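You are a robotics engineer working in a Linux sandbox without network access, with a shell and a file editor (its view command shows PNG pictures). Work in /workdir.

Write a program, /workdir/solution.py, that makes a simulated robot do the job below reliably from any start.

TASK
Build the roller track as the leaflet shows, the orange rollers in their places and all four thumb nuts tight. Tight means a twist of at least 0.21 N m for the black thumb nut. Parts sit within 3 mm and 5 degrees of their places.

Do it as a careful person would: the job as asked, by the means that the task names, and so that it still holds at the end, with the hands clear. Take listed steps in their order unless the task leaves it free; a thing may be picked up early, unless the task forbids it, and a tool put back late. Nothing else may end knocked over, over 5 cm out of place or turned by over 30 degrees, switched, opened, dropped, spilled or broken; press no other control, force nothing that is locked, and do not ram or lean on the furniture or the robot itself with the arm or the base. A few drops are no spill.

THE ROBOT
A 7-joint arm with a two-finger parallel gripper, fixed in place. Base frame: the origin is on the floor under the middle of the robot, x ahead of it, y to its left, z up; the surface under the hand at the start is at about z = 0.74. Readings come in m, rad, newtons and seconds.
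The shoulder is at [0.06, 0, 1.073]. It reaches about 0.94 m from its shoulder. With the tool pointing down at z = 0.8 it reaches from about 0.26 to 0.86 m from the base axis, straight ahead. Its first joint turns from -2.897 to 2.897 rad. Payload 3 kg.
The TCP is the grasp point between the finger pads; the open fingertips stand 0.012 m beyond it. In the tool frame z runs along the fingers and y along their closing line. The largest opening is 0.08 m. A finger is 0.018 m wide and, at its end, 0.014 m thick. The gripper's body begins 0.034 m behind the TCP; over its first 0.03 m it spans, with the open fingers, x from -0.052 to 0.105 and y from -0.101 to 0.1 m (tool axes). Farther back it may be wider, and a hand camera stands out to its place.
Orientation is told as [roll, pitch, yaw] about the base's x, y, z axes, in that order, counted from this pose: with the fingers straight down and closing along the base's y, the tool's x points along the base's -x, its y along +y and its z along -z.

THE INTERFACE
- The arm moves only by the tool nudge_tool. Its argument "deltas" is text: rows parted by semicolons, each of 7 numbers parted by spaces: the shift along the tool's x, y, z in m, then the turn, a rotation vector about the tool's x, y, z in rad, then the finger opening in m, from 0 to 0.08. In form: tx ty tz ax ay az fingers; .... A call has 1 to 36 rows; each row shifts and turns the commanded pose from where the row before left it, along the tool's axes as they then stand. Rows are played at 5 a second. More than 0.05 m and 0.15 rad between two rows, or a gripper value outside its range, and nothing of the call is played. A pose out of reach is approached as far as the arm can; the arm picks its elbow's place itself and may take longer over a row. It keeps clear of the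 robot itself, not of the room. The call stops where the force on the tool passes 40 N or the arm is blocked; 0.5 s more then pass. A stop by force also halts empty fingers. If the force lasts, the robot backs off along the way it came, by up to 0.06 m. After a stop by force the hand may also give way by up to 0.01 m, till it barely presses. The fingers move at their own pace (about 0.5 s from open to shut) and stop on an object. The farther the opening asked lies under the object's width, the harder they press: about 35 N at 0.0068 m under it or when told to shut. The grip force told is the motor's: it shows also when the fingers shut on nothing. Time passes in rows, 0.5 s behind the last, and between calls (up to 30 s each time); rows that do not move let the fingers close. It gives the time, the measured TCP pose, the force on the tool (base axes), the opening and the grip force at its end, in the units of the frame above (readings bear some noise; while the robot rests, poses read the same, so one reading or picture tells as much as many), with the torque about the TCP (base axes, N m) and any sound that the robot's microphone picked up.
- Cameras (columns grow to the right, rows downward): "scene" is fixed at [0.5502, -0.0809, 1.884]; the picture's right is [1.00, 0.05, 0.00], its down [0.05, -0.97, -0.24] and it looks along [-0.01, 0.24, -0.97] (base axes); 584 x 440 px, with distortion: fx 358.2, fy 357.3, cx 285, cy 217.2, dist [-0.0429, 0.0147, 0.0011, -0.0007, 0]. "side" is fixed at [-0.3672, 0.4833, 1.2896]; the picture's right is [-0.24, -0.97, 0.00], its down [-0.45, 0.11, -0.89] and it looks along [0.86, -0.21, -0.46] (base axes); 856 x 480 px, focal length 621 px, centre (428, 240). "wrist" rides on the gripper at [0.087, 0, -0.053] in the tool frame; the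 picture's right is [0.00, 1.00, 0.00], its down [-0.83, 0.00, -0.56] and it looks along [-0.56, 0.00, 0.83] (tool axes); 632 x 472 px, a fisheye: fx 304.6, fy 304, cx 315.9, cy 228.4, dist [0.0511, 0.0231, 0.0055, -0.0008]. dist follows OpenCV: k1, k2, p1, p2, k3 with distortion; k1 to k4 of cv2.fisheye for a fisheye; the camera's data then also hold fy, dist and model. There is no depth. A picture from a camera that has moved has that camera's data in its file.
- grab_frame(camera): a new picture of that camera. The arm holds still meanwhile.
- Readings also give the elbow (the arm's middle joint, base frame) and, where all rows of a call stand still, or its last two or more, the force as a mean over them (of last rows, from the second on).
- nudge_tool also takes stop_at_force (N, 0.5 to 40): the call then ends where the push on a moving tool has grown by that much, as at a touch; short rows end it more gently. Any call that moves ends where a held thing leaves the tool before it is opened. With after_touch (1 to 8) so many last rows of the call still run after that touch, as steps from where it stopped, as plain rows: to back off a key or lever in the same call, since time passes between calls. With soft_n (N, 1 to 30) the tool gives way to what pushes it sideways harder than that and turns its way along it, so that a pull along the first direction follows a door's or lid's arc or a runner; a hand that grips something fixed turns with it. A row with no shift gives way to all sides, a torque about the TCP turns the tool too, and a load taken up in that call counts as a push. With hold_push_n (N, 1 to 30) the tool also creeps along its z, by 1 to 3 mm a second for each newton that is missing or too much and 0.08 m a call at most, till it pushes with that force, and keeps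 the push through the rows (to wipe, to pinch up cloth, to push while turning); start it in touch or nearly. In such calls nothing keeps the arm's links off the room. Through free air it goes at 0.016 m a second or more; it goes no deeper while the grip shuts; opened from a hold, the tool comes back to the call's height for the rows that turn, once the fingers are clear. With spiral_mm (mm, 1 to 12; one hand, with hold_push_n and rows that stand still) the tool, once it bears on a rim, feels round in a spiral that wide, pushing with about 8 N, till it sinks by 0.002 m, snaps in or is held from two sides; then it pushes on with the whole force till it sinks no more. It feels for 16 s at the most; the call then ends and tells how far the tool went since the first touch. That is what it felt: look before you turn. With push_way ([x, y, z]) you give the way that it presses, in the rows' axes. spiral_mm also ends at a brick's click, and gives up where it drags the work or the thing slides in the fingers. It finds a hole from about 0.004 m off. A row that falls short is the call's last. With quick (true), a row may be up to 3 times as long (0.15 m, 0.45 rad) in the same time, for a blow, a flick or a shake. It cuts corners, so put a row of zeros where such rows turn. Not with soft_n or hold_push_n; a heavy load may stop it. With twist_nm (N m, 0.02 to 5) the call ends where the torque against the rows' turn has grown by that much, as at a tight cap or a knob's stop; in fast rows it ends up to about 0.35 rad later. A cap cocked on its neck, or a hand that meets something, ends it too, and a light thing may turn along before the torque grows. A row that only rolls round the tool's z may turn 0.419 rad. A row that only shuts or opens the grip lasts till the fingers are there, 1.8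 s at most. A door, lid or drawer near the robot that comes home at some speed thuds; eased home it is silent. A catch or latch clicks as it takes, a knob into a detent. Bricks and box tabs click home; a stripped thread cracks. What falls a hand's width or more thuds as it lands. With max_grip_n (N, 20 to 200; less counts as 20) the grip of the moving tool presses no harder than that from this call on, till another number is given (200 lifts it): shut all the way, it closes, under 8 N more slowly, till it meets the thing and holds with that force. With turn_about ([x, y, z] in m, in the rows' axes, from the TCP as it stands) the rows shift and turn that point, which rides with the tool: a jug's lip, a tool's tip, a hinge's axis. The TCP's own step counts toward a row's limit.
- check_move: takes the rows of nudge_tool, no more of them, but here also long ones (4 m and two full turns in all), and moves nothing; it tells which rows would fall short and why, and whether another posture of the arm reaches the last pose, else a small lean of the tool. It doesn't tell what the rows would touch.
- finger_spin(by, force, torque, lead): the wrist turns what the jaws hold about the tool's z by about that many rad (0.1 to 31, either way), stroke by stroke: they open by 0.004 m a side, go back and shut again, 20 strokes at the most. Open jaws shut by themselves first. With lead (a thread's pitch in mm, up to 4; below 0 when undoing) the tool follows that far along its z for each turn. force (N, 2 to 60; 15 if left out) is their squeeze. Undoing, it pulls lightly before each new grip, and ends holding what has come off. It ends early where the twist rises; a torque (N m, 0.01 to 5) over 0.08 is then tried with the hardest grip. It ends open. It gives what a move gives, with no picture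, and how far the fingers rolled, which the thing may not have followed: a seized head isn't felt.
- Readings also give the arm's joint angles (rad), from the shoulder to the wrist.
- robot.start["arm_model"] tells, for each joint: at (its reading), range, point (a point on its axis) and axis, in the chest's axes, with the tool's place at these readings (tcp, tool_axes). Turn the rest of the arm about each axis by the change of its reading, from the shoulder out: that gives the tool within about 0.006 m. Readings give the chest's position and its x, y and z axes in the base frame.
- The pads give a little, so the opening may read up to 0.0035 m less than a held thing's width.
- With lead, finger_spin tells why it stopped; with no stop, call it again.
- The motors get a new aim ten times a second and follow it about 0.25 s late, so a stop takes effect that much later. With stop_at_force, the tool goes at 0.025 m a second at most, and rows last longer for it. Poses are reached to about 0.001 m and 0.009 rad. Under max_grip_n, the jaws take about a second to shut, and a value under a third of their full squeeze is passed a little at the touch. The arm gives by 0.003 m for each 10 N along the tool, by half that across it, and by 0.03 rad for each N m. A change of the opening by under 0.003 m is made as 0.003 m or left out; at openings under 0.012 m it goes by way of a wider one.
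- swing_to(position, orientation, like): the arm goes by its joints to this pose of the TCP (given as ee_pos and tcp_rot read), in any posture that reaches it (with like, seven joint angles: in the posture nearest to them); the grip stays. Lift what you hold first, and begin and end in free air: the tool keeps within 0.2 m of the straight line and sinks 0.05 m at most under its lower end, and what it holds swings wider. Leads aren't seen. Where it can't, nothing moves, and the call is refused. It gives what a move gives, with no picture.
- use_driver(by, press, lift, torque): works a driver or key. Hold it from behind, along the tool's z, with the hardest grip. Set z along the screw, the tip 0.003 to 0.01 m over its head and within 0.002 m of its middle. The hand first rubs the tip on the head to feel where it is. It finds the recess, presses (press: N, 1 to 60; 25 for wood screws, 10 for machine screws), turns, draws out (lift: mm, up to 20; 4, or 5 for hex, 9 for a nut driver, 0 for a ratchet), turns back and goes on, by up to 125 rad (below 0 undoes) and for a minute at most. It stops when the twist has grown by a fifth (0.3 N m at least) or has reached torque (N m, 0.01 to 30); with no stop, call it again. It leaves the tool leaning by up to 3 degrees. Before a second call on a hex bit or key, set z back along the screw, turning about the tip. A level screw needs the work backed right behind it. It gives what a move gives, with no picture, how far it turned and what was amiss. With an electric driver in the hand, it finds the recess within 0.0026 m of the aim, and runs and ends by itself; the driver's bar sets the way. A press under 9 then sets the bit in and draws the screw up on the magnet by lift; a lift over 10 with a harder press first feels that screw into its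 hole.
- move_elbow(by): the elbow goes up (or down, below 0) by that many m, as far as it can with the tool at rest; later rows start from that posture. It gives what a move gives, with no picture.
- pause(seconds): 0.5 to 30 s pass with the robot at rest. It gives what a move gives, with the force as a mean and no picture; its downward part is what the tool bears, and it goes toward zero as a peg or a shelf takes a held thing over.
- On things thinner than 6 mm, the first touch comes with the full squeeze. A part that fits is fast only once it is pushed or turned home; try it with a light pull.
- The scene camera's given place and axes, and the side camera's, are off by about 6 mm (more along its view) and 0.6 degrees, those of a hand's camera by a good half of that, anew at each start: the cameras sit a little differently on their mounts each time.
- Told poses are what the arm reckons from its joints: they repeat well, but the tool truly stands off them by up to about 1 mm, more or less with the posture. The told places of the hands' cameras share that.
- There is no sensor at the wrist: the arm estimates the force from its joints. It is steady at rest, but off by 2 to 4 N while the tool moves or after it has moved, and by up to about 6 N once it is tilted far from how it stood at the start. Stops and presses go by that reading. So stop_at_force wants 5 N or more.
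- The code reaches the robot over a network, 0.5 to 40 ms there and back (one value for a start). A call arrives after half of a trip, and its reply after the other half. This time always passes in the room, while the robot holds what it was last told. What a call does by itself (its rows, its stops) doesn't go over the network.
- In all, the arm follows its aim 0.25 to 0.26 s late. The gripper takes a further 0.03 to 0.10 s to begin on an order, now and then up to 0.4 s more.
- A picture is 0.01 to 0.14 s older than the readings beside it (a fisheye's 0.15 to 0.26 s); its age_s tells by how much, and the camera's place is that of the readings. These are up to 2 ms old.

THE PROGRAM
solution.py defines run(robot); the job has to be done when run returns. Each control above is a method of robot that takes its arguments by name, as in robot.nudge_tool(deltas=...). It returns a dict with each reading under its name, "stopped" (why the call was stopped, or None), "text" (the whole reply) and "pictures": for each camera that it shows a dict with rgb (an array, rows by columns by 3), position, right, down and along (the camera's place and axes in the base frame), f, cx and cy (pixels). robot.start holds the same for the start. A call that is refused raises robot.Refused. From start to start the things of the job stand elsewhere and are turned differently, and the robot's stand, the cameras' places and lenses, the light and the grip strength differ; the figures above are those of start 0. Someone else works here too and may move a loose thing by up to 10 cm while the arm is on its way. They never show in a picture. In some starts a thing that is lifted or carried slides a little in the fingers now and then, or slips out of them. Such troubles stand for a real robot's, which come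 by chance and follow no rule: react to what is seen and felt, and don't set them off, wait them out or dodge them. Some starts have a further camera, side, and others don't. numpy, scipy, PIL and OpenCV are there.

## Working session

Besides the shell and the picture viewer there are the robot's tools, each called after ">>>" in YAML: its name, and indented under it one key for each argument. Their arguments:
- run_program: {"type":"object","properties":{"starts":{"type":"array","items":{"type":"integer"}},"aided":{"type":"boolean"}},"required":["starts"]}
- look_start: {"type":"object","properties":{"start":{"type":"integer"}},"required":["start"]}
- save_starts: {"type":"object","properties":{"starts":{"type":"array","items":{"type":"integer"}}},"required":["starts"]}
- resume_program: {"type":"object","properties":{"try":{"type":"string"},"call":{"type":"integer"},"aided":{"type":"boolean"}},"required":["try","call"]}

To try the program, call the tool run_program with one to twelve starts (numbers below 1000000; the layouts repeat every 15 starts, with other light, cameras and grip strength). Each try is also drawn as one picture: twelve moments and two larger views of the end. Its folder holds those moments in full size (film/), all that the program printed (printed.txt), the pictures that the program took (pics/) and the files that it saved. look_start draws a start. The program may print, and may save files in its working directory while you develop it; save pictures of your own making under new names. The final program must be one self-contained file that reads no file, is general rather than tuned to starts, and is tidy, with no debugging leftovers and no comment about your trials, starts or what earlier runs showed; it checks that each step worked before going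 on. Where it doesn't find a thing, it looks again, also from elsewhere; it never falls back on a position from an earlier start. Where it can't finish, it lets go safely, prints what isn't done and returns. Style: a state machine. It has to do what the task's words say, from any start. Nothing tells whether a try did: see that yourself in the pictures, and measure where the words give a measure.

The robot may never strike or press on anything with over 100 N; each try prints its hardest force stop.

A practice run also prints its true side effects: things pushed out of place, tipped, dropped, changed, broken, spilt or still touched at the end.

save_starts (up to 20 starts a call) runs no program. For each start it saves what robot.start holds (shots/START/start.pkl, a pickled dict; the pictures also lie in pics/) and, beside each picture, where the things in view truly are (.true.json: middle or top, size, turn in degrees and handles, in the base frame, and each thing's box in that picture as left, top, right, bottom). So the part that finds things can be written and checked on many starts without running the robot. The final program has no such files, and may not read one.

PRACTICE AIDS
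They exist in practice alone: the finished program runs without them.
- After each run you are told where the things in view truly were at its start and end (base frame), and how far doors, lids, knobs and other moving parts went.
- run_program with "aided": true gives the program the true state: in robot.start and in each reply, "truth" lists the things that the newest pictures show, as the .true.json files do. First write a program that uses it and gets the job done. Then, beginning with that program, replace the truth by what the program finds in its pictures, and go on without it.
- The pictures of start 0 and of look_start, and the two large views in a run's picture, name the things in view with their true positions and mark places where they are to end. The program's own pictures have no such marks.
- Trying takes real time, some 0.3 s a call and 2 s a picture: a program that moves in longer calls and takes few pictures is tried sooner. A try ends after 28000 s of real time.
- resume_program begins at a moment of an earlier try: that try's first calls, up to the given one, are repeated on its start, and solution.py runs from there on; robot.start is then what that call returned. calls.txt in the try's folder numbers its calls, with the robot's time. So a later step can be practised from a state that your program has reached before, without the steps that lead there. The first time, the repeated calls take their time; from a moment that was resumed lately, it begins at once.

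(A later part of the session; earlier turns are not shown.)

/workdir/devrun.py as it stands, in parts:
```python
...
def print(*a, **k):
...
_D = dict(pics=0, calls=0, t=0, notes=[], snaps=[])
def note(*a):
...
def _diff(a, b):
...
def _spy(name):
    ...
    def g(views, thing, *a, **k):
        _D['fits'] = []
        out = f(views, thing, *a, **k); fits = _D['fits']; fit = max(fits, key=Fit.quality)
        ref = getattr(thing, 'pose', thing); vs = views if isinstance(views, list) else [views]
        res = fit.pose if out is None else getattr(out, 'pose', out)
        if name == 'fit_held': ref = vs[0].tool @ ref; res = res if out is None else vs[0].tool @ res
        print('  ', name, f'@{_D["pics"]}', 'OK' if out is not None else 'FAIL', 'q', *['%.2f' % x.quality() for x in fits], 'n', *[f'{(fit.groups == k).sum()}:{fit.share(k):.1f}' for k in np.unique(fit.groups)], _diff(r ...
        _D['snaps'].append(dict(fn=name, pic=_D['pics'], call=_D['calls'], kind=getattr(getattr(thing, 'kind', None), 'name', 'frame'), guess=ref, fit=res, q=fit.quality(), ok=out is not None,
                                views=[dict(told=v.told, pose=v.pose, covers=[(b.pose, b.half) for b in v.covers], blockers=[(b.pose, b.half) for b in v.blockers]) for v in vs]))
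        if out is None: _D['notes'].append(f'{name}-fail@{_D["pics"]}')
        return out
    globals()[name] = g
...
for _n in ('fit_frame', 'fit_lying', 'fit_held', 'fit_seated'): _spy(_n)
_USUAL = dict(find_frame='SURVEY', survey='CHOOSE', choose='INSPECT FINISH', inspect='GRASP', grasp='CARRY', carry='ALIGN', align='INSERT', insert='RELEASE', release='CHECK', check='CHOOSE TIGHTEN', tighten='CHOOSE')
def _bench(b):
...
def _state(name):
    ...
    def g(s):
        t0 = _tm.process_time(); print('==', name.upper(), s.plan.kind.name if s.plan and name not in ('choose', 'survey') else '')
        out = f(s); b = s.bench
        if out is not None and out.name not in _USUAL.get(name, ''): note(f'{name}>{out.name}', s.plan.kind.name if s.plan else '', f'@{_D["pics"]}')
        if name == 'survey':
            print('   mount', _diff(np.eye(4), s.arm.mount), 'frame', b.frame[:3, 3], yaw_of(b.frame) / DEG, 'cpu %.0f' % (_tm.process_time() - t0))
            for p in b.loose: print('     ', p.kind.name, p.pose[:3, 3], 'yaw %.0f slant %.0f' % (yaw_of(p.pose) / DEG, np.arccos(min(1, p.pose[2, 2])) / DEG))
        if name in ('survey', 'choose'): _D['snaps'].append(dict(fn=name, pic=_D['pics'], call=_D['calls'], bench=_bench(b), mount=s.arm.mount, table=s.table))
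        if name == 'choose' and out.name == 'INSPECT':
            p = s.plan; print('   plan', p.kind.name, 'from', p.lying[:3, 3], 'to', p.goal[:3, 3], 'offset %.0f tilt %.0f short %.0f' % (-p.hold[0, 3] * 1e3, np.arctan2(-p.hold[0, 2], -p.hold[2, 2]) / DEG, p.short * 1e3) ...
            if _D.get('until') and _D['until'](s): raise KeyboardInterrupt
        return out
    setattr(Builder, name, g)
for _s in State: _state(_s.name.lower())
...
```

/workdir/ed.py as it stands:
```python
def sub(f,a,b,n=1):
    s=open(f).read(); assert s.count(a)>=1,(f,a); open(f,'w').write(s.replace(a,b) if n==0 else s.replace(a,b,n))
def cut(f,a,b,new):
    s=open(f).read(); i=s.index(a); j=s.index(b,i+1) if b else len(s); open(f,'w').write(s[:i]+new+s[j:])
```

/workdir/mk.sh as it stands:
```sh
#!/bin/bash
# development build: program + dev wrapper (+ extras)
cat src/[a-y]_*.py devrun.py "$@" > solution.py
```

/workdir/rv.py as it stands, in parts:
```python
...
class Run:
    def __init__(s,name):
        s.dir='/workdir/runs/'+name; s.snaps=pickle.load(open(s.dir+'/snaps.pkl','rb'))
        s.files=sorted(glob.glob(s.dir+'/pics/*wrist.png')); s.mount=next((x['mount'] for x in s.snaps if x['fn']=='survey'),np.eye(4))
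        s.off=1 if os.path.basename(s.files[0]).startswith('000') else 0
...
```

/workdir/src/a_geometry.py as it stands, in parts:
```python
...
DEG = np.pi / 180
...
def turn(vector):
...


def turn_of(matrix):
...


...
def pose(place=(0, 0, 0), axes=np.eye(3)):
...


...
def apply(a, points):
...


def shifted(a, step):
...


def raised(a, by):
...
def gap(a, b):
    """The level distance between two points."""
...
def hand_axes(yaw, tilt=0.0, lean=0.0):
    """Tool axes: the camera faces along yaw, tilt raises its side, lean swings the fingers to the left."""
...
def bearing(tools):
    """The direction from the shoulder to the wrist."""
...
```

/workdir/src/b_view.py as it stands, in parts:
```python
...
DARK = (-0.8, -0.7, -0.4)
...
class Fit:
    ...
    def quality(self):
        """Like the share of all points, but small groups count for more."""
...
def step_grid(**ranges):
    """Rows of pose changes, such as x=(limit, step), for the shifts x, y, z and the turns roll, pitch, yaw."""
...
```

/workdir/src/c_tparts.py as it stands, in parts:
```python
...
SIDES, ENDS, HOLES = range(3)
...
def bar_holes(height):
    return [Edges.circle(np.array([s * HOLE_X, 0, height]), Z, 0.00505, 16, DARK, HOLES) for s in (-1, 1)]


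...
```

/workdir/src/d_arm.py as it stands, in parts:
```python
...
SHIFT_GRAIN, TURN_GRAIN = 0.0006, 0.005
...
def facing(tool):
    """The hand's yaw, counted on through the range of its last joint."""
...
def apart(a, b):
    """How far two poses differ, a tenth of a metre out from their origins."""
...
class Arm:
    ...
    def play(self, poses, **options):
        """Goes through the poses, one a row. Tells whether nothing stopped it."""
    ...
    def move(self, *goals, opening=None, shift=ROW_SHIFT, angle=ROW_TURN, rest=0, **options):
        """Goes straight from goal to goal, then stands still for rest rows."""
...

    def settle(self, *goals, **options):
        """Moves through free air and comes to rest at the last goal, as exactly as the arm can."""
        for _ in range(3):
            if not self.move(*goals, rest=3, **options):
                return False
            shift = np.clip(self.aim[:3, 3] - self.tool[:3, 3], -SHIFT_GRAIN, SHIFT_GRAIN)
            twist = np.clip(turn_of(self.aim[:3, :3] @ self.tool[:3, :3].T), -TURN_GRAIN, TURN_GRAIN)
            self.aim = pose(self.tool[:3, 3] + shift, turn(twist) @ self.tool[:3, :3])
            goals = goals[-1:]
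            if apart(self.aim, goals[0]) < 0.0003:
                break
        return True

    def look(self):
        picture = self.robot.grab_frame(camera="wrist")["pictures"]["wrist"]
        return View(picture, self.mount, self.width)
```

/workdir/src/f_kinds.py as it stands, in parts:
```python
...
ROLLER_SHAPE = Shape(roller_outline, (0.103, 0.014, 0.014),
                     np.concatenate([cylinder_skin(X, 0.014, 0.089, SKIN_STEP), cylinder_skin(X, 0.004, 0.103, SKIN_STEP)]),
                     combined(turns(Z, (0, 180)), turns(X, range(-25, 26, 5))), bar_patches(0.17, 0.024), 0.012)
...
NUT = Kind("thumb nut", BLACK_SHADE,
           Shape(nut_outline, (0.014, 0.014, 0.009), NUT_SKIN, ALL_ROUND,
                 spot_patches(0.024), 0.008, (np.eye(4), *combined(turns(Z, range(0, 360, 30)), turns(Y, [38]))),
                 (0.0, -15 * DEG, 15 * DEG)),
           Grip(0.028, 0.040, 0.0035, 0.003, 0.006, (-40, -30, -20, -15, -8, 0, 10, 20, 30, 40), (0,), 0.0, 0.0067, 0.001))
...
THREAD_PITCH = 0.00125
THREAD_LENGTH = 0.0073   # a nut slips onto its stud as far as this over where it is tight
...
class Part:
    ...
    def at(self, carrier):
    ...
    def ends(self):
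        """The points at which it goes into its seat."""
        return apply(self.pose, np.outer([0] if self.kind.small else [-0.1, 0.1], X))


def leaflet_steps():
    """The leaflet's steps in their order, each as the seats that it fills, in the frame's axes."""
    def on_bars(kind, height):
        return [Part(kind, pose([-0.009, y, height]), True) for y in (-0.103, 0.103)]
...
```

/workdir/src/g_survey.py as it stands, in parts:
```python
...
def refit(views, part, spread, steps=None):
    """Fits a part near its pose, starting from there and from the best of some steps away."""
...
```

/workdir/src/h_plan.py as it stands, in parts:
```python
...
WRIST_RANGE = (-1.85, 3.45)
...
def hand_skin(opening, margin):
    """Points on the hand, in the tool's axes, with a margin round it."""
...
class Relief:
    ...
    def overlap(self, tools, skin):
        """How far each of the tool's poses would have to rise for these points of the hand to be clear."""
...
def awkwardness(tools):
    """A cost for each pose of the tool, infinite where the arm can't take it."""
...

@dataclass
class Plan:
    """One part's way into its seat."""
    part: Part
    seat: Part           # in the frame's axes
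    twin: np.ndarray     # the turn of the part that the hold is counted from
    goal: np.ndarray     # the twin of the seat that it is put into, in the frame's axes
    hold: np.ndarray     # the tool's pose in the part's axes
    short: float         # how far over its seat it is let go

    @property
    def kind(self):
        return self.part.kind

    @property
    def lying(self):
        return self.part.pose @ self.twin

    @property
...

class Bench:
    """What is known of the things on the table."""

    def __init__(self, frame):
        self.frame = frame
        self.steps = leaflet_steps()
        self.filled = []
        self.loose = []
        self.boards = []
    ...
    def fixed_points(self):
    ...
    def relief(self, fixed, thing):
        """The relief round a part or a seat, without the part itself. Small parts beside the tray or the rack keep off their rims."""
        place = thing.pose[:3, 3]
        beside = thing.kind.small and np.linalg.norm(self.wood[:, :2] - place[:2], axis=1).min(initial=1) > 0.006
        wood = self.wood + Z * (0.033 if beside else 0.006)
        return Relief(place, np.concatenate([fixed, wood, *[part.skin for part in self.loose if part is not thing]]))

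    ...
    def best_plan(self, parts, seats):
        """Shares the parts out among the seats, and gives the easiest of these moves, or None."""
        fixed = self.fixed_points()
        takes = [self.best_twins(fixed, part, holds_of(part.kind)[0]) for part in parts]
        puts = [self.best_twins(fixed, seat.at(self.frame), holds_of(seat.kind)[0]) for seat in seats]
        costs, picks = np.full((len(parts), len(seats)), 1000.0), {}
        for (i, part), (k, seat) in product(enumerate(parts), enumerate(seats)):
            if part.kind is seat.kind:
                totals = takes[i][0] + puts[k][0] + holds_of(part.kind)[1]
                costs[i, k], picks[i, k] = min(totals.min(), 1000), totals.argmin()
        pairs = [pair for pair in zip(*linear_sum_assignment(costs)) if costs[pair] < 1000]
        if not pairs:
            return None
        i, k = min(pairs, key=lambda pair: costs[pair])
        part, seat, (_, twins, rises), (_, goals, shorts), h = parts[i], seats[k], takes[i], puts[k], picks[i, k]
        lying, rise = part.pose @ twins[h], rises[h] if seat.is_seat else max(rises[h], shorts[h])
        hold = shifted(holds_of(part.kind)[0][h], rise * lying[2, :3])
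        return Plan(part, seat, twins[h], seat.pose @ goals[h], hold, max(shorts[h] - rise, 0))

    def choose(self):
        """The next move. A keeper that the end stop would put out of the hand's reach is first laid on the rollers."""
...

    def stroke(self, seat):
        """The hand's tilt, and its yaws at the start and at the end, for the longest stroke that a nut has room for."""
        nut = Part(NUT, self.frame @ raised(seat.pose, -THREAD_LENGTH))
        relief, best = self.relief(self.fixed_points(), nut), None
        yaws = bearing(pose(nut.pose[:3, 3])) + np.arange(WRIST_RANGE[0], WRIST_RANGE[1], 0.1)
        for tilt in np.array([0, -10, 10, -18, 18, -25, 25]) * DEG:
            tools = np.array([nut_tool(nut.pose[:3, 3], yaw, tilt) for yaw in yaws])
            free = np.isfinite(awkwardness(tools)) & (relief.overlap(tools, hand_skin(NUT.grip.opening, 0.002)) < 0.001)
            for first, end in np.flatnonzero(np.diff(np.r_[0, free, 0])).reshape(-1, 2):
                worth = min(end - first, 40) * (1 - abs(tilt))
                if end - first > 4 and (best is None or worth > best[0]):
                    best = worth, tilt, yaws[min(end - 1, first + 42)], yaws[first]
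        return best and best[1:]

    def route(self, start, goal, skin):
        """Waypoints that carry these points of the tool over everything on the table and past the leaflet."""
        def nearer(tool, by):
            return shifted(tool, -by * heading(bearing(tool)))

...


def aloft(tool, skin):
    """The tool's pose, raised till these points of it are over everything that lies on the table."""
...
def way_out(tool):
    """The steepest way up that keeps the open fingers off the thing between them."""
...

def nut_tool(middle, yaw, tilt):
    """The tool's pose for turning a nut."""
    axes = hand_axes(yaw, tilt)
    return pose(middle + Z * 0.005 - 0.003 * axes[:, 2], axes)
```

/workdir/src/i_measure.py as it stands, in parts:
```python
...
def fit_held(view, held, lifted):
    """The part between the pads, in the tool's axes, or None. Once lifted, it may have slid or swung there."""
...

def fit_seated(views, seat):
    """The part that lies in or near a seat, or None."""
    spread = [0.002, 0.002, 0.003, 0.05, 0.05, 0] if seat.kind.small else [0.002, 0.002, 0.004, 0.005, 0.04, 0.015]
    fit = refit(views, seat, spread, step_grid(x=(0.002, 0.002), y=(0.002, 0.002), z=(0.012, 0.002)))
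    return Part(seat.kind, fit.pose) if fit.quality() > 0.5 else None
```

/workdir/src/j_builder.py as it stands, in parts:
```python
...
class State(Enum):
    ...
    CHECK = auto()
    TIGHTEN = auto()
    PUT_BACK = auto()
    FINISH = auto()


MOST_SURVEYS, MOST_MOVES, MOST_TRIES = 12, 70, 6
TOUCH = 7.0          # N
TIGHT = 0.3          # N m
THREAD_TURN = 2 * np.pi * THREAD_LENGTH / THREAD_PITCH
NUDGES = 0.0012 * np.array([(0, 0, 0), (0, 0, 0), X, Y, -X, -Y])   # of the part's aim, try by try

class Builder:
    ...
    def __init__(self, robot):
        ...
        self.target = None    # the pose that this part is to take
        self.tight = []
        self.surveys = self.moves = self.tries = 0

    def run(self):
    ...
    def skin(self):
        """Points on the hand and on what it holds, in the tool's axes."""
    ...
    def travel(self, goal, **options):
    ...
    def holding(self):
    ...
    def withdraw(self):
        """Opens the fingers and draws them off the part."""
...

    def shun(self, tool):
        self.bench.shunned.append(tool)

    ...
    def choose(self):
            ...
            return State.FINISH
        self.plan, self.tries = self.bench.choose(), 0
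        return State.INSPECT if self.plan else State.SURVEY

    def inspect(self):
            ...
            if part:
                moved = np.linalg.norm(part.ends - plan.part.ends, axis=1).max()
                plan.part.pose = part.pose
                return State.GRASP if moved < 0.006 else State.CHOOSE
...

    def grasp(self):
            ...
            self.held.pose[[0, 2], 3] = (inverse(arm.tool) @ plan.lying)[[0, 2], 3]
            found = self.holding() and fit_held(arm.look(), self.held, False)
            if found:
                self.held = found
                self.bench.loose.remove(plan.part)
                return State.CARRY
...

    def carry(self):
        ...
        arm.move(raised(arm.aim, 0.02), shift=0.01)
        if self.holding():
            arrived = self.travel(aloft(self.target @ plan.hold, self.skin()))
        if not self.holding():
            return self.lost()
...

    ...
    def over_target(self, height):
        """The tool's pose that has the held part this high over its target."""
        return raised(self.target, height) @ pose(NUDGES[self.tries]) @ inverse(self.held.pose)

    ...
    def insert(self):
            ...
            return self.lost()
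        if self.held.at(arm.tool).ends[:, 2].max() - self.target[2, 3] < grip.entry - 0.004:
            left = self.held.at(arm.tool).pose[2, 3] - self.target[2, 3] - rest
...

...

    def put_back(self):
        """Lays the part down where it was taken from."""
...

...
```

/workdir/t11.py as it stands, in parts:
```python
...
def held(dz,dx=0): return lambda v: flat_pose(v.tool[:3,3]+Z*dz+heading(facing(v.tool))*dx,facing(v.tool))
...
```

```bash
cd /workdir && cp -r src /tmp/src_bak1 && cat > /tmp/e1.py <<'EOF'
import sys; sys.path.insert(0,'/workdir')
from ed import *
J='src/j_builder.py'; I='src/i_measure.py'; H='src/h_plan.py'; D='src/d_arm.py'; T='src/c_tparts.py'
sub(T,"Z, 0.00505, 16, DARK, HOLES)","Z, 0.0049, 16, DARK, HOLES)")
# arm: resync as its own method
cut(D,"    def settle(self","    def look(self",'''    def resync(self):
        """Takes up what the robot's own aim has drifted from the one reckoned here. The arm is to be at rest, and free."""
        shift = np.clip(self.aim[:3, 3] - self.tool[:3, 3], -SHIFT_GRAIN, SHIFT_GRAIN)
        twist = np.clip(turn_of(self.aim[:3, :3] @ self.tool[:3, :3].T), -TURN_GRAIN, TURN_GRAIN)
        self.aim = pose(self.tool[:3, 3] + shift, turn(twist) @ self.tool[:3, :3])

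    def settle(self, *goals, **options):
        """Moves through free air and comes to rest at the last goal, as exactly as the arm can."""
        for _ in range(3):
            if not self.move(*goals, rest=3, **options):
                return False
            self.resync()
            goals = goals[-1:]
            if apart(self.aim, goals[0]) < 0.0003:
                break
        return True

''')
cut(I,"def fit_seated(",None,'''def fit_seated(views, seat):
    """The seat itself if its part lies in it, else the part as it lies near it, or None."""
    small = seat.kind.small
    level = refit(views, seat, [0.002, 0.002, 0.00001, 0.0001, 0.0001, 0.01])
    free = refit(views, seat, [0.002, 0.002, 0.004, 0.05 if small else 0.005, 0.05, 0.015],
                 step_grid(x=(0.002, 0.002), y=(0.002, 0.002), z=(0.012, 0.002)))
    if level.quality() > max(0.5, free.quality() - 0.12) and seat.distance(Part(seat.kind, level.pose)) < 0.0035:
        return seat
    return Part(seat.kind, free.pose) if free.quality() > 0.5 else None
''')
sub('src/f_kinds.py','''        return apply(self.pose, np.outer([0] if self.kind.small else [-0.1, 0.1], X))
''','''        return apply(self.pose, np.outer([0] if self.kind.small else [-0.1, 0.1], X))

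    def distance(self, other):
        """How far its ends lie from those of another part, at the most."""
        return min(np.linalg.norm(self.ends - ends, axis=1).max() for ends in (other.ends, other.ends[::-1]))
''')
cut(H,"    def stroke(self, seat):","    def route(self",'''    def stroke(self, seat):
        """The longest stroke that a nut has room for, or None."""
        nut = Part(NUT, self.frame @ raised(seat.pose, -THREAD_LENGTH))
        relief, strokes = self.relief(self.fixed_points(), nut), []
        yaws = bearing(pose(nut.pose[:3, 3])) + np.arange(*WRIST_RANGE, 0.1)
        for tilt in np.array([0, -10, 10, -18, 18, -25, 25]) * DEG:
            tools = np.array([Stroke(nut, tilt, yaw, yaw).tool(yaw, 0) for yaw in yaws])
            free = np.isfinite(awkwardness(tools)) & (relief.overlap(tools, hand_skin(NUT.grip.opening, 0.002)) < 0.001)
            for low, end in np.flatnonzero(np.diff(np.r_[0, free, 0])).reshape(-1, 2):
                spare = max(end - 1 - low - 32, 0) // 2
                strokes.append(Stroke(nut, tilt, yaws[end - 1 - spare], yaws[low + spare]))
        best = max(strokes, key=lambda stroke: (stroke.first - stroke.last) * (1 - abs(stroke.tilt)), default=None)
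        return best if best and best.first - best.last > 0.4 else None

''')
cut(H,"\n\ndef nut_tool(",None,"")
sub(H,'''class Bench:''','''@dataclass
class Stroke:
    """How the hand turns a nut: its tilt, and its yaws at the start and at the end."""
    nut: Part            # where it is once tight
    tilt: float
    first: float
    last: float

    def tool(self, yaw, left):
        """The tool's pose while the nut has this angle left to go."""
        axes = hand_axes(yaw, self.tilt)
        return pose(self.nut.pose[:3, 3] + Z * (0.005 + max(left, 0) * THREAD_PITCH / (2 * np.pi)) - 0.003 * axes[:, 2], axes)

    def path(self, start, end, step, left):
        return [self.tool(yaw, left) for yaw in np.linspace(start, end, int(abs(end - start) / step) + 2)[1:]]


class Bench:''')
sub(J,"    TIGHTEN = auto()\n","    REACH_NUT = auto()\n    TURN_NUT = auto()\n    CHECK_NUT = auto()\n")
sub(J,"NUDGES = 0.0012 * np.array([(0, 0, 0), (0, 0, 0), X, Y, -X, -Y])   # of the part's aim, try by try",
      "NUDGES = 0.0012 * np.array([(0, 0, 0), (0, 0, 0), X, Y, -X, -Y, (0, 0, 0)])   # of a part's aim, try by try")
sub(J,'''        self.tight = []
        self.surveys = self.moves = self.tries = 0
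''','''        self.nudge = None     # how far it is aimed off that, in its own axes
        self.stroke = None
        self.turn_left = 0.0  # the angle that the nut at hand should have yet to go
        self.tight = []
        self.surveys = self.moves = self.tries = self.stalls = 0
''')
sub(J,'''    def shun(self, tool):''','''    def look_twice(self):
        """Two pictures from a little way apart, which together tell heights."""
        arm = self.arm
        first = arm.look()
        self.travel(aloft(max((shifted(arm.aim, side * 0.06 * arm.aim[:3, 1]) for side in (-1, 1)), key=reach_left), self.skin()))
        return [first, arm.look()]

    def shun(self, tool):''')
sub(J,"        self.plan, self.tries = self.bench.choose(), 0\n","        self.plan, self.tries, self.nudge = self.bench.choose(), 0, NUDGES[0]\n")
sub(J,'''                moved = np.linalg.norm(part.ends - plan.part.ends, axis=1).max()
''','''                moved = part.distance(plan.part)
''')
sub(J,'''            found = self.holding() and fit_held(arm.look(), self.held, False)
            if found:
                self.held = found
''','''            if self.holding():
                self.held = fit_held(arm.look(), self.held, False) or self.held
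''')
sub(J,"pose(NUDGES[self.tries])","pose(self.nudge)")
cut(J,"        if self.held.at(arm.tool).ends[:, 2].max()","    def put_back(self):",'''        heights = self.held.at(arm.tool).ends[:, 2] - self.target[2, 3]
        if heights.max() < grip.entry - 0.004:
            if heights.mean() > rest + 0.001 and grip.entry > 0.015:
                arm.move(raised(arm.aim, rest - heights.mean()), shift=0.004, stop_at_force=TOUCH)
            return State.RELEASE
        arm.settle(raised(arm.aim, 0.02), shift=0.01)
        self.tries += 1
        if plan.kind.shape is ROLLER_SHAPE and np.ptp(heights) > 0.003:
            # The axle's higher end has come down beyond its notch.
            self.nudge = self.nudge + 0.0009 * X * np.sign(heights[0] - heights[1])
        else:
            self.nudge = NUDGES[self.tries]
        return State.ALIGN if self.tries < MOST_TRIES else State.PUT_BACK

    def release(self):
        self.withdraw()
        return State.CHECK

    def check(self):
        bench, seat = self.bench, self.plan.seat
        wanted = seat.at(bench.frame) if seat.kind.small else Part(seat.kind, bench.frame @ seat.pose)
        part = fit_seated(self.look_twice(), wanted)
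        if part is None:
            return State.SURVEY
        if part is not wanted or not seat.is_seat:
            bench.loose.append(Part(part.kind, part.pose))
            return State.CHOOSE
        bench.filled.append(seat)
        return State.REACH_NUT if seat.kind is NUT else State.CHOOSE

    def reach_nut(self):
        """Sets the open fingers round the nut that has just been put on."""
        self.stroke, self.turn_left, self.stalls = self.bench.stroke(self.plan.seat), THREAD_TURN, 0
        if self.stroke:
            tool = self.stroke.tool(self.stroke.first, self.turn_left)
            if self.travel(shifted(tool, 0.035 * way_out(tool))) and self.arm.move(tool, stop_at_force=TOUCH + 1):
                return State.TURN_NUT
            self.withdraw()
        return State.CHOOSE

    def turn_nut(self):
        """One stroke. The nut is turned till it has stopped two strokes in a row, the second one a slow one."""
        arm, stroke = self.arm, self.stroke
        arm.move(opening=0.0, rest=1)
        last, step = (max(stroke.first - 1.0, stroke.last), 0.04) if self.stalls else (stroke.last, 0.14)
        through = arm.play(stroke.path(stroke.first, last, step, self.turn_left), twist_nm=TIGHT)
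        self.stalls = 0 if through else self.stalls + 1
        arm.move(opening=NUT.grip.opening, rest=2)
        arm.resync()
        yaw = facing(arm.aim)
        self.turn_left -= stroke.first - yaw
        if self.stalls == 2 or self.turn_left < -0.5 * THREAD_TURN:
            self.withdraw()
            return State.CHECK_NUT
        back = stroke.path(yaw, stroke.first, 0.4, self.turn_left)
        arm.play(back + back[-1:] * 2, quick=True)
        return State.TURN_NUT

    def check_nut(self):
        if fit_seated(self.look_twice(), self.stroke.nut) is self.stroke.nut and self.stalls == 2:
            self.tight.append(self.plan.seat)
        return State.CHOOSE

''')
sub(J,"        wanted = seat.at(bench.frame) if seat.kind.small else Part(seat.kind, bench.frame @ seat.pose)\n","        wanted = seat.at(bench.frame)\n")
sub('devrun.py',"check='CHOOSE TIGHTEN', tighten='CHOOSE')","check='CHOOSE REACH_NUT', reach_nut='TURN_NUT', turn_nut='TURN_NUT CHECK_NUT', check_nut='CHOOSE')")
sub('devrun.py',"        if name == 'survey':\n            print('   mount'","        if name == 'reach_nut' and s.stroke: print('   stroke tilt %.0f first %.2f last %.2f' % (s.stroke.tilt / DEG, s.stroke.first, s.stroke.last))\n        if name == 'turn_nut': print('   left %.1f stalls %d' % (s.turn_left, s.stalls))\n        if name == 'check_nut': _D['notes'].append('nut left %.1f' % s.turn_left)\n        if name == 'check' and s.plan.seat.is_seat and s.plan.seat not in b.filled: note('unseated', s.plan.kind.name, f'@{_D[\"pics\"]}')\n        if name == 'survey':\n            print('   mount'")
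sub('devrun.py',"        out = f(s); b = s.bench\n","        if _D.get('until') and _D['until'](s): raise KeyboardInterrupt\n        out = f(s); b = s.bench\n")
sub('devrun.py',"            if _D.get('until') and _D['until'](s): raise KeyboardInterrupt\n        return out","        return out")
sub('devrun.py',"*([_diff(ref, fits[-1].pose)] if name == 'fit_held' and len(fits) > 1 else [])","*([_diff(ref, x.pose) for x in fits[-(1 + (name == 'fit_seated')):]] if name in ('fit_held', 'fit_seated') and len(fits) > 1 else [])")
EOF
python3 /tmp/e1.py && cat t15.py && cat t19.py
```

```text
from sv import *
names={'grey roller':'grey track','orange roller':'orange','end stop':'red end','keeper':'axle keeper','rail':'yellow','spacer':'white spacer','thumb nut':'nut','peg board':'zz'}
for s in map(int,sys.argv[1:]):
    M,G=cal_of(s); vs=views_of(s,M); t0=time.time()
    P=apply(G,[[x,y,-.045] for x in (-.07,-.03,0.01,.05) for y in (-.05,0,.05)])
    tab=np.median(np.concatenate([v.colours(v.project(P)[None])[0][v.sees(P)] for v in vs]),0)
    S=Survey(vs,G[:3,3],tab); S.leave_out([b.grown(.002).at(G) for b in BARS+STUD_BOXES+CROSS_BARS])
    L=S.find_leaflet(G); S.leave_out([L]); B=S.find(BOARD,1); W=S.find_wood(); out=[]; parts=[]
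    for kind,n in ((END_STOP,1),(RAIL,2),(ORANGE_ROLLER,2),(KEEPER,2),(GREY_ROLLER,5),(SPACER,4),(NUT,4)):
        good=S.find(kind,n); T=[np.array(t['centre']) for t in truth_of(s) if names[kind.name] in t['name']]; parts+=good
        err=[np.round(min([np.linalg.norm(f.pose[:3,3]-t) for f in good])*1e3,1) for t in T] if good else []
        out.append(f"{kind.name[:3]} {'' if len(good)==n else 'MISSING'} {max(err) if err else ''}")
        if kind.small: out.append(str([round(np.arccos(min(1,f.pose[2,2]))/DEG) for f in good]))
        S.leave_out([f.box for f in good])
    print(s,len(B),*out,'%.0fs'%(time.time()-t0),flush=True)
    pickle.dump(dict(G=G,L=(L.pose,L.half),B=B[0].pose,W=W,parts=[(p.kind.name,p.pose) for p in parts]),open(f'v/bench{s}.pkl','wb'))
from sv import *
KN={k.name:k for k in (GREY_ROLLER,ORANGE_ROLLER,END_STOP,KEEPER,RAIL,SPACER,NUT)}
def bench_of(s):
    d=pickle.load(open(f'v/bench{s}.pkl','rb')); b=Bench(d['G']); b.leaflet=Box(*d['L']); b.boards=[Part(BOARD,d['B'])]
    b.wood=d['W'][b.boards[0].box.distance(d['W'])>0.008]; b.loose=[Part(KN[n],p) for n,p in d['parts']]; return b
def describe(b,p):
    g=p.grasp; t=b.frame@p.goal@p.hold; sl=lambda a: round(np.arccos(min(1,-a[2,2]))/DEG); fx=b.fixed_points(); rec=p.part
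    lv=lambda tool,thing: sum(b.relief(fx,thing).overlap(tool[None],hand_skin(p.kind.grip.opening,m))[0]<1e-4 for m,_ in MARGINS)
    return '%s o%.0f t%.0f z%.0f|%d r%.0f L%d|%d r%.0f L%d s%.0f'%(p.kind.name[:2],-p.hold[0,3]*1e3,np.arctan2(-p.hold[0,2],-p.hold[2,2])/DEG,g[2,3]*1e3,sl(g),min(99,reach_left(g)*1e3),lv(g,rec),sl(t),min(99,reach_left(t)*1e3),lv(shifted(t,Z*p.short),p.seat.at(b.frame)),p.short*1e3)
if __name__=='__main__':
  for s in map(int,sys.argv[1:]):
    b=bench_of(s); t0=time.time(); out=[]
    while b.free_seats():
        p=b.choose()
        if p is None: out.append('STUCK '+b.free_seats()[0].kind.name); b.filled+=b.free_seats(); continue
        out.append(describe(b,p))
        if p.kind is NUT:
            k=b.stroke(p.seat); out[-1]+=' NOSTROKE' if not k else ' [%.0f %.1f]'%(k[0]/DEG,k[1]-k[2])
        b.loose.remove(p.part)
        if p.seat.is_seat: b.filled.append(p.seat)
        else: b.loose.append(p.seat.at(b.frame)); out[-1]+=' SHELF'
    print(s,'%.0fs'%(time.time()-t0),'; '.join(out),flush=True)
```

```bash
cd /workdir && cat > /tmp/e2.py <<'EOF'
import sys; sys.path.insert(0,'/workdir')
from ed import *
J='src/j_builder.py'; I='src/i_measure.py'; H='src/h_plan.py'
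sub(H,"*[part.skin for part in self.loose if part is not thing]]))","*[part.skin for part in self.loose if not part.covers(thing)]]))")
sub(H,"            if part.kind is seat.kind:\n","            if part.kind is seat.kind and not any(other.covers(seat.at(self.frame)) for other in parts if other is not part):\n")
sub('src/f_kinds.py','''    def distance(self, other):''','''    def covers(self, other):
        """Whether the two are of one kind and in one place, as seen from above."""
        return self.kind is other.kind and gap(self.pose[:3, 3], other.pose[:3, 3]) < 0.012

    def distance(self, other):''')
sub('t19.py',"' [%.0f %.1f]'%(k[0]/DEG,k[1]-k[2])","' [%.0f %.1f]'%(k.tilt/DEG,k.first-k.last)")
EOF
python3 /tmp/e2.py && cat > ex/u1.py <<'EOF'
_D['until'] = lambda s: s.surveys > 3 or s.moves > 34
EOF
./mk.sh ex/u1.py && python3 -c "import solution" && rm -f log.txt; export OMP_NUM_THREADS=1; (python3 t15.py 0 1 2 3 4 5 6 7 > /tmp/t15a.txt 2>&1 &) ; (python3 t15.py 8 9 10 11 12 13 14 > /tmp/t15b.txt 2>&1 &); echo ok
```

```text
ok
```

>>> run_program:
  starts: [0,3,8]

```text
start 0: the program ran to its end; ended at 1406 s after 766 calls; force stops 0; side effects: none; picture: runs/017_start0/film.png
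truly, at the start (base frame, m): track frame middle [0.593, 0.303, 0.789], turned -42.0 degrees; grey track roller middle [0.248, 0.436, 0.766], turned 46.0 degrees; grey track roller middle [0.31, 0.499, 0.766], turned 46.0 degrees; grey track roller middle [0.341, 0.53, 0.766], turned 46.0 degrees; grey track roller middle [0.402, 0.593, 0.766], turned 46.0 degrees; orange brake roller middle [0.279, 0.468, 0.766], turned 46.0 degrees; grey track roller middle [0.433, 0.625, 0.766], turned 46.0 degrees; orange brake roller middle [0.372, 0.562, 0.766], turned 46.0 degrees; axle keeper middle [0.757, 0.104, 0.757], turned 28.0 degrees; yellow guide rail middle [0.804, 0.016, 0.76], turned 28.0 degrees; axle keeper middle [0.781, 0.06, 0.757], turned 28.0 degrees; yellow guide rail middle [0.828, -0.028, 0.76], turned 28.0 degrees; red end stop middle [0.852, -0.075, 0.784], turned 28.0 degrees; white spacer middle [0.483, 0.067, 0.751], turned -81.0 degrees; white spacer middle [0.479, 0.196, 0.749], turned -43.0 degrees; white spacer middle [0.55, 0.136, 0.751], turned 137.0 degrees
truly, at the end (base frame, m): track frame middle [0.592, 0.299, 0.789], turned -41.0 degrees; grey track roller middle [0.486, 0.391, 0.779], turned 139.0 degrees; grey track roller middle [0.651, 0.246, 0.779], turned -41.0 degrees; grey track roller middle [0.552, 0.333, 0.779], turned 139.0 degrees; grey track roller middle [0.519, 0.362, 0.779], turned 139.0 degrees; orange brake roller middle [0.685, 0.217, 0.779], turned -41.0 degrees; grey track roller middle [0.585, 0.304, 0.779], turned -41.0 degrees; orange brake roller middle [0.618, 0.275, 0.779], turned -41.0 degrees; axle keeper middle [0.517, 0.227, 0.788], turned -41.0 degrees; yellow guide rail middle [0.654, 0.382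, 0.819], turned 139.0 degrees; axle keeper middle [0.654, 0.382, 0.788], turned 139.0 degrees; yellow guide rail middle [0.518, 0.227, 0.819], turned 139.0 degrees; red end stop middle [0.704, 0.2, 0.794], turned 49.0 degrees; white spacer middle [0.736, 0.31, 0.802], turned -62.0 degrees; white spacer middle [0.434, 0.3, 0.802], turned -27.0 degrees; white spacer middle [0.6, 0.155, 0.802], turned 126.0 degrees
filled 20 tight 4 t 1406.3 pics 173 cpu 160; carry>SURVEY keeper @75; fit_held-fail@108; fit_held-fail@115; nut left -2.6; insert>ALIGN thumb nut @148; nut left -1.5; nut left -3.5; nut left -3.4

start 3: the program ran to its end; ended at 1314 s after 752 calls; force stops 0; side effects: none; picture: runs/017_start3/film.png
truly, at the start (base frame, m): track frame middle [0.564, 0.418, 0.789], turned 117.0 degrees; grey track roller middle [0.183, 0.517, 0.766], turned 43.0 degrees; grey track roller middle [0.247, 0.577, 0.766], turned 43.0 degrees; grey track roller middle [0.279, 0.607, 0.766], turned 43.0 degrees; grey track roller middle [0.343, 0.668, 0.766], turned 43.0 degrees; orange brake roller middle [0.215, 0.547, 0.766], turned 43.0 degrees; grey track roller middle [0.375, 0.698, 0.766], turned 43.0 degrees; orange brake roller middle [0.311, 0.637, 0.766], turned 43.0 degrees; axle keeper middle [0.678, 0.174, 0.757], turned 59.0 degrees; yellow guide rail middle [0.763, 0.123, 0.76], turned 59.0 degrees; axle keeper middle [0.721, 0.148, 0.757], turned 59.0 degrees; yellow guide rail middle [0.806, 0.097, 0.76], turned 59.0 degrees; red end stop middle [0.852, 0.069, 0.784], turned 59.0 degrees; white spacer middle [0.301, 0.395, 0.759], turned -45.0 degrees; white spacer middle [0.416, 0.209, 0.751], turned 145.0 degrees; white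 spacer middle [0.383, 0.325, 0.759], turned 112.0 degrees
truly, at the end (base frame, m): track frame middle [0.564, 0.418, 0.789], turned 117.0 degrees; grey track roller middle [0.568, 0.41, 0.779], turned -63.0 degrees; grey track roller middle [0.609, 0.332, 0.779], turned 117.0 degrees; grey track roller middle [0.628, 0.292, 0.779], turned -63.0 degrees; grey track roller middle [0.529, 0.489, 0.779], turned -63.0 degrees; orange brake roller middle [0.549, 0.45, 0.779], turned 117.0 degrees; grey track roller middle [0.588, 0.371, 0.779], turned -63.0 degrees; orange brake roller middle [0.509, 0.529, 0.779], turned 117.0 degrees; axle keeper middle [0.661, 0.456, 0.788], turned 117.0 degrees; yellow guide rail middle [0.476, 0.364, 0.819], turned 117.0 degrees; axle keeper middle [0.477, 0.363, 0.788], turned 117.0 degrees; yellow guide rail middle [0.661, 0.456, 0.819], turned 117.0 degrees; red end stop middle [0.497, 0.551, 0.794], turned 27.0 degrees; white spacer middle [0.71, 0.358, 0.802], turned -63.0 degrees; white spacer middle [0.428, 0.463, 0.802], turned 139.0 degrees; white spacer middle [0.611, 0.554, 0.802], turned 55.0 degrees
filled 20 tight 3 t 1314.4 pics 183 cpu 152; insert>ALIGN orange roller @43; carry>SURVEY rail @120; fit_lying-fail@138; fit_held-fail@140; nut left -1.9; nut left -1.7; insert>ALIGN thumb nut @161; insert>ALIGN thumb nut @164; insert>ALIGN thumb nut @167; nut left 32.3; nut left -1.4

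start 8: the program ran to its end; ended at 1549 s after 898 calls; force stops 2, the hardest at 40 N; side effects: none; picture: runs/017_start8/film.png
truly, at the start (base frame, m): track frame middle [0.47, 0.395, 0.789], turned -46.0 degrees; grey track roller middle [0.07, 0.501, 0.766], turned 42.0 degrees; grey track roller middle [0.135, 0.561, 0.766], turned 42.0 degrees; grey track roller middle [0.168, 0.59, 0.766], turned 42.0 degrees; grey track roller middle [0.233, 0.65, 0.766], turned 42.0 degrees; orange brake roller middle [0.103, 0.531, 0.766], turned 42.0 degrees; grey track roller middle [0.265, 0.679, 0.766], turned 42.0 degrees; orange brake roller middle [0.2, 0.62, 0.766], turned 42.0 degrees; axle keeper middle [0.57, 0.168, 0.757], turned 40.0 degrees; yellow guide rail middle [0.635, 0.092, 0.76], turned 40.0 degrees; axle keeper middle [0.602, 0.13, 0.757], turned 40.0 degrees; yellow guide rail middle [0.667, 0.054, 0.76], turned 40.0 degrees; red end stop middle [0.702, 0.013, 0.784], turned 40.0 degrees; white spacer middle [0.232, 0.406, 0.751], turned 104.0 degrees; white spacer middle [0.284, 0.271, 0.759], turned 67.0 degrees; white spacer middle [0.305, 0.229, 0.759], turned 27.0 degrees
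truly, at the end (base frame, m): track frame middle [0.472, 0.397, 0.789], turned -46.0 degrees; grey track roller middle [0.404, 0.466, 0.779], turned 134.0 degrees; grey track roller middle [0.526, 0.34, 0.779], turned -46.0 degrees; grey track roller middle [0.374, 0.498, 0.779], turned -46.0 degrees; grey track roller middle [0.466, 0.403, 0.779], turned -46.0 degrees; orange brake roller middle [0.496, 0.372, 0.779], turned -46.0 degrees; grey track roller middle [0.435, 0.435, 0.779], turned -46.0 degrees; orange brake roller middle [0.558, 0.308, 0.779], turned -46.0 degrees; axle keeper middle [0.539, 0.476, 0.788], turned 134.0 degrees; yellow guide rail middle [0.392, 0.332, 0.819], turned 134.0 degrees; axle keeper middle [0.392, 0.332, 0.788], turned 134.0 degrees; yellow guide rail middle [0.539, 0.476, 0.819], turned 134.0 degrees; red end stop middle [0.575, 0.289, 0.794], turned 44.0 degrees; white spacer middle [0.316, 0.411, 0.802], turned 133.0 degrees; white spacer middle [0.616, 0.396, 0.802], turned 37.0 degrees; white spacer middle [0.468, 0.252, 0.802], turned -63.0 degrees
filled 20 tight 4 t 1549.2 pics 215 cpu 164; insert>ALIGN grey roller @29; insert>ALIGN grey roller @53; insert>ALIGN grey roller @63; unseated end stop @82; unseated end stop @89; insert>ALIGN keeper @108; carry>SURVEY rail @150; nut left -2.9; insert>ALIGN thumb nut @181; nut left -2.3; insert>ALIGN thumb nut @193; insert>ALIGN thumb nut @196; insert>ALIGN thumb nut @199; nut left -6.2; nut left -3.3
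```

View /workdir/runs/017_start0/film.png

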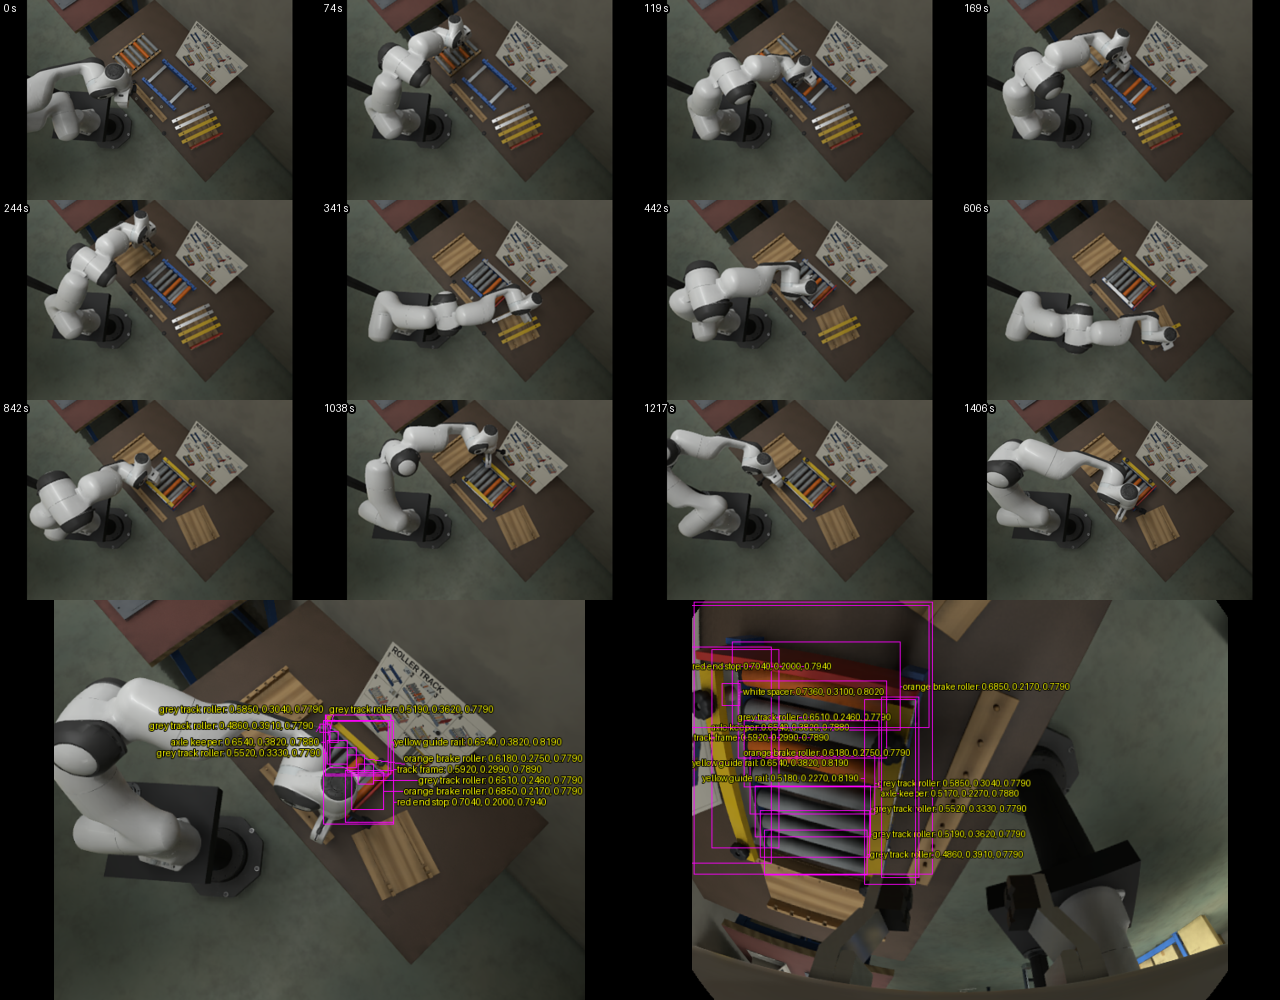

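```bash
cd /workdir; cat /tmp/t15a.txt /tmp/t15b.txt; cat runs/017_start0/printed.txt | tail -5 | cut -c1-600; grep -n -B12 -A14 'carry>SURVEY' runs/017_start0/log.txt | cut -c1-220
```

```text
0 1 end  1.7 rai  0.6 ora  0.5 kee  1.2 gre  0.5 spa  1.1 [90, 0, 0, 0] thu   [0, 0, 0, 0] 55s
1 1 end  0.5 rai  0.5 ora  0.5 kee  0.7 gre  0.8 spa  0.5 [90, 0, 0, 0] thu   [0, 9, 0, 0] 123s
2 1 end  1.9 rai  2.3 ora  0.6 kee  0.9 gre  1.2 spa  0.9 [90, 0, 0, 0] thu   [0, 0, 0, 0] 68s
3 1 end  0.9 rai  1.4 ora  0.7 kee  0.5 gre  0.9 spa  0.5 [0, 0, 0, 0] thu   [0, 0, 0, 0] 60s
4 1 end  1.6 rai  1.0 ora  1.3 kee  0.9 gre  1.4 spa  1.0 [0, 0, 0, 0] thu   [13, 0, 0, 0] 63s
5 1 end  1.2 rai  1.7 ora  0.8 kee  1.0 gre  1.7 spa  0.9 [0, 0, 0, 0] thu   [45, 0, 0, 0] 100s
6 1 end  0.9 rai  0.2 ora  0.8 kee  0.4 gre  2.0 spa  0.6 [0, 0, 0, 0] thu   [0, 0, 0, 0] 58s
7 1 end  0.6 rai  1.5 ora  1.3 kee  0.4 gre  1.0 spa  0.5 [0, 0, 0, 0] thu   [35, 0, 0, 0] 43s
8 1 end  0.9 rai  1.3 ora  1.2 kee  1.4 gre  1.2 spa  1.1 [0, 0, 0, 0] thu   [0, 0, 0, 0] 54s
9 1 end  1.8 rai  1.7 ora  0.8 kee  1.5 gre  1.1 spa  1.1 [0, 0, 0, 0] thu   [0, 0, 0, 0] 126s
10 1 end  1.3 rai  1.0 ora  0.9 kee  1.2 gre  1.7 spa  0.7 [90, 0, 0, 0] thu   [0, 0, 0, 0] 60s
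11 1 end  0.6 rai  0.8 ora  0.9 kee  0.6 gre  1.5 spa  0.5 [0, 0, 0, 0] thu   [0, 44, 0, 0] 69s
12 1 end  1.4 rai  1.0 ora MISSING 131.6 kee  0.9 gre  0.8 spa  0.6 [0, 0, 0, 0] thu   [48, 13, 48, 0] 74s
13 1 end  1.0 rai  0.7 ora  1.7 kee  1.4 gre  2.4 spa  1.0 [0, 0, 0, 0] thu   [0, 0, 0, 0] 71s
14 1 end  1.0 rai  0.9 ora  0.6 kee  0.5 gre  4.4 spa  0.8 [0, 0, 0, 0] thu   [10, 0, 0, 0] 65s
filled 20 tight 4 t 1406.3 pics 173 cpu 160; carry>SURVEY keeper @75; fit_held-fail@108; fit_held-fail@115; nut left -2.6; insert>ALIGN thumb nut @148; nut left -1.5; nut left -3.5; nut left -3.4
406-   fit_lying @74 OK q 1.00 1.00 n 80:1.0 8:1.0 32:1.0 [-0.2 -0.1 -0.0 mm; 0.0 -0.0 -0.1 deg]
407-== GRASP keeper
408-   #218  4  t 337.9 [0.7979, 0.1252, 0.7935] [0.0, -0.173, -2.653] F [0.4, -0.5, -2.0] T [0.15, 0.21, -0.07] w 0.0323 0.2 
409-   #219  1 stop_at_force=8.0 t 339.7 [0.7977, 0.1254, 0.7634] [0.0, -0.173, -2.653] F [0.1, 0.8, -1.4] T [-0.02, 0.0, 0.07] w 0.0323 0.1 
410-   #220  1  t 340.6 [0.7976, 0.1253, 0.7633] [0.0, -0.174, -2.651] F [0.0, 0.9, -1.5] T [-0.03, 0.0, 0.07] w 0.0215 34.7 
411-   #221 grab 75
412-   fit_held @75 OK q 0.99 1.00 n 71:1.0 8:1.0 32:1.0 [0.5 -0.0 0.1 mm; -0.0 0.0 -0.3 deg] [0.3 -0.0 0.4 mm; -0.0 0.0 -0.4 deg]
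413-== CARRY keeper
414-   #222  2  t 341.8 [0.7977, 0.1247, 0.7832] [-0.002, -0.171, -2.653] F [-0.8, 0.9, -2.5] T [0.06, -0.09, 0.06] w 0.0215 34.9 
415-   #223  36  t 343.0 [0.7973, 0.1257, 0.8784] [-0.002, -0.173, -2.653] F [0.3, -0.8, -0.4] T [0.2, -0.05, -0.01] w 0.0 23.7 STOP
416-      | stopped in row 4: the held thing left the tool; the commanded pose is now the measured one
417-   #224  1  t 343.9 [0.7974, 0.1257, 0.8787] [0.0, -0.173, -2.653] F [0.1, -0.7, -0.3] T [0.16, 0.0, 0.03] w 0.032 0.0 
418:!! carry>SURVEY keeper @75
419-== SURVEY 
420-   #225  28  t 350.1 [0.8055, -0.0693, 1.0054] [0.0, 0.204, 0.85] F [0.0, -0.5, -1.4] T [0.08, 0.16, -0.11] w 0.032 0.0 
421-   #226  2  t 351.4 [0.8055, -0.0692, 1.0054] [0.0, 0.204, 0.85] F [0.0, -0.6, -1.1] T [0.09, 0.15, -0.12] w 0.0799 0.1 
422-   #227 grab 76
423-   #228  12  t 354.3 [0.6731, 0.0555, 1.0055] [0.0, 0.204, 0.85] F [1.0, -0.9, -0.2] T [0.18, 0.18, -0.13] w 0.0799 0.1 
424-   #229 grab 77
425-   #230  12  t 357.3 [0.5307, 0.1818, 1.0051] [0.0, 0.204, 0.85] F [-0.8, -0.6, 0.6] T [0.24, -0.1, 0.02] w 0.0799 0.0 
426-   #231  4  t 358.6 [0.5307, 0.1818, 1.0051] [0.0, 0.204, 0.85] F [-0.7, -0.5, 0.2] T [0.2, -0.09, 0.02] w 0.0799 0.1 
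427-   #232  4  t 359.9 [0.532, 0.1818, 1.0051] [0.0, 0.204, 0.85] F [-0.9, -0.4, 0.5] T [0.15, -0.1, 0.04] w 0.0799 0.1 
428-   #233 grab 78
429-   #234  12  t 362.9 [0.3898, 0.3076, 1.0056] [-0.002, 0.206, 0.845] F [0.1, -1.3, -0.8] T [0.18, -0.07, -0.05] w 0.0799 0.0 
430-   #235 grab 79
431-   #236  12  t 365.9 [0.248, 0.4343, 1.0056] [-0.002, 0.206, 0.846] F [-1.8, -0.8, 0.2] T [0.2, -0.21, 0.08] w 0.0799 0.1 
432-   #237 grab 80
```

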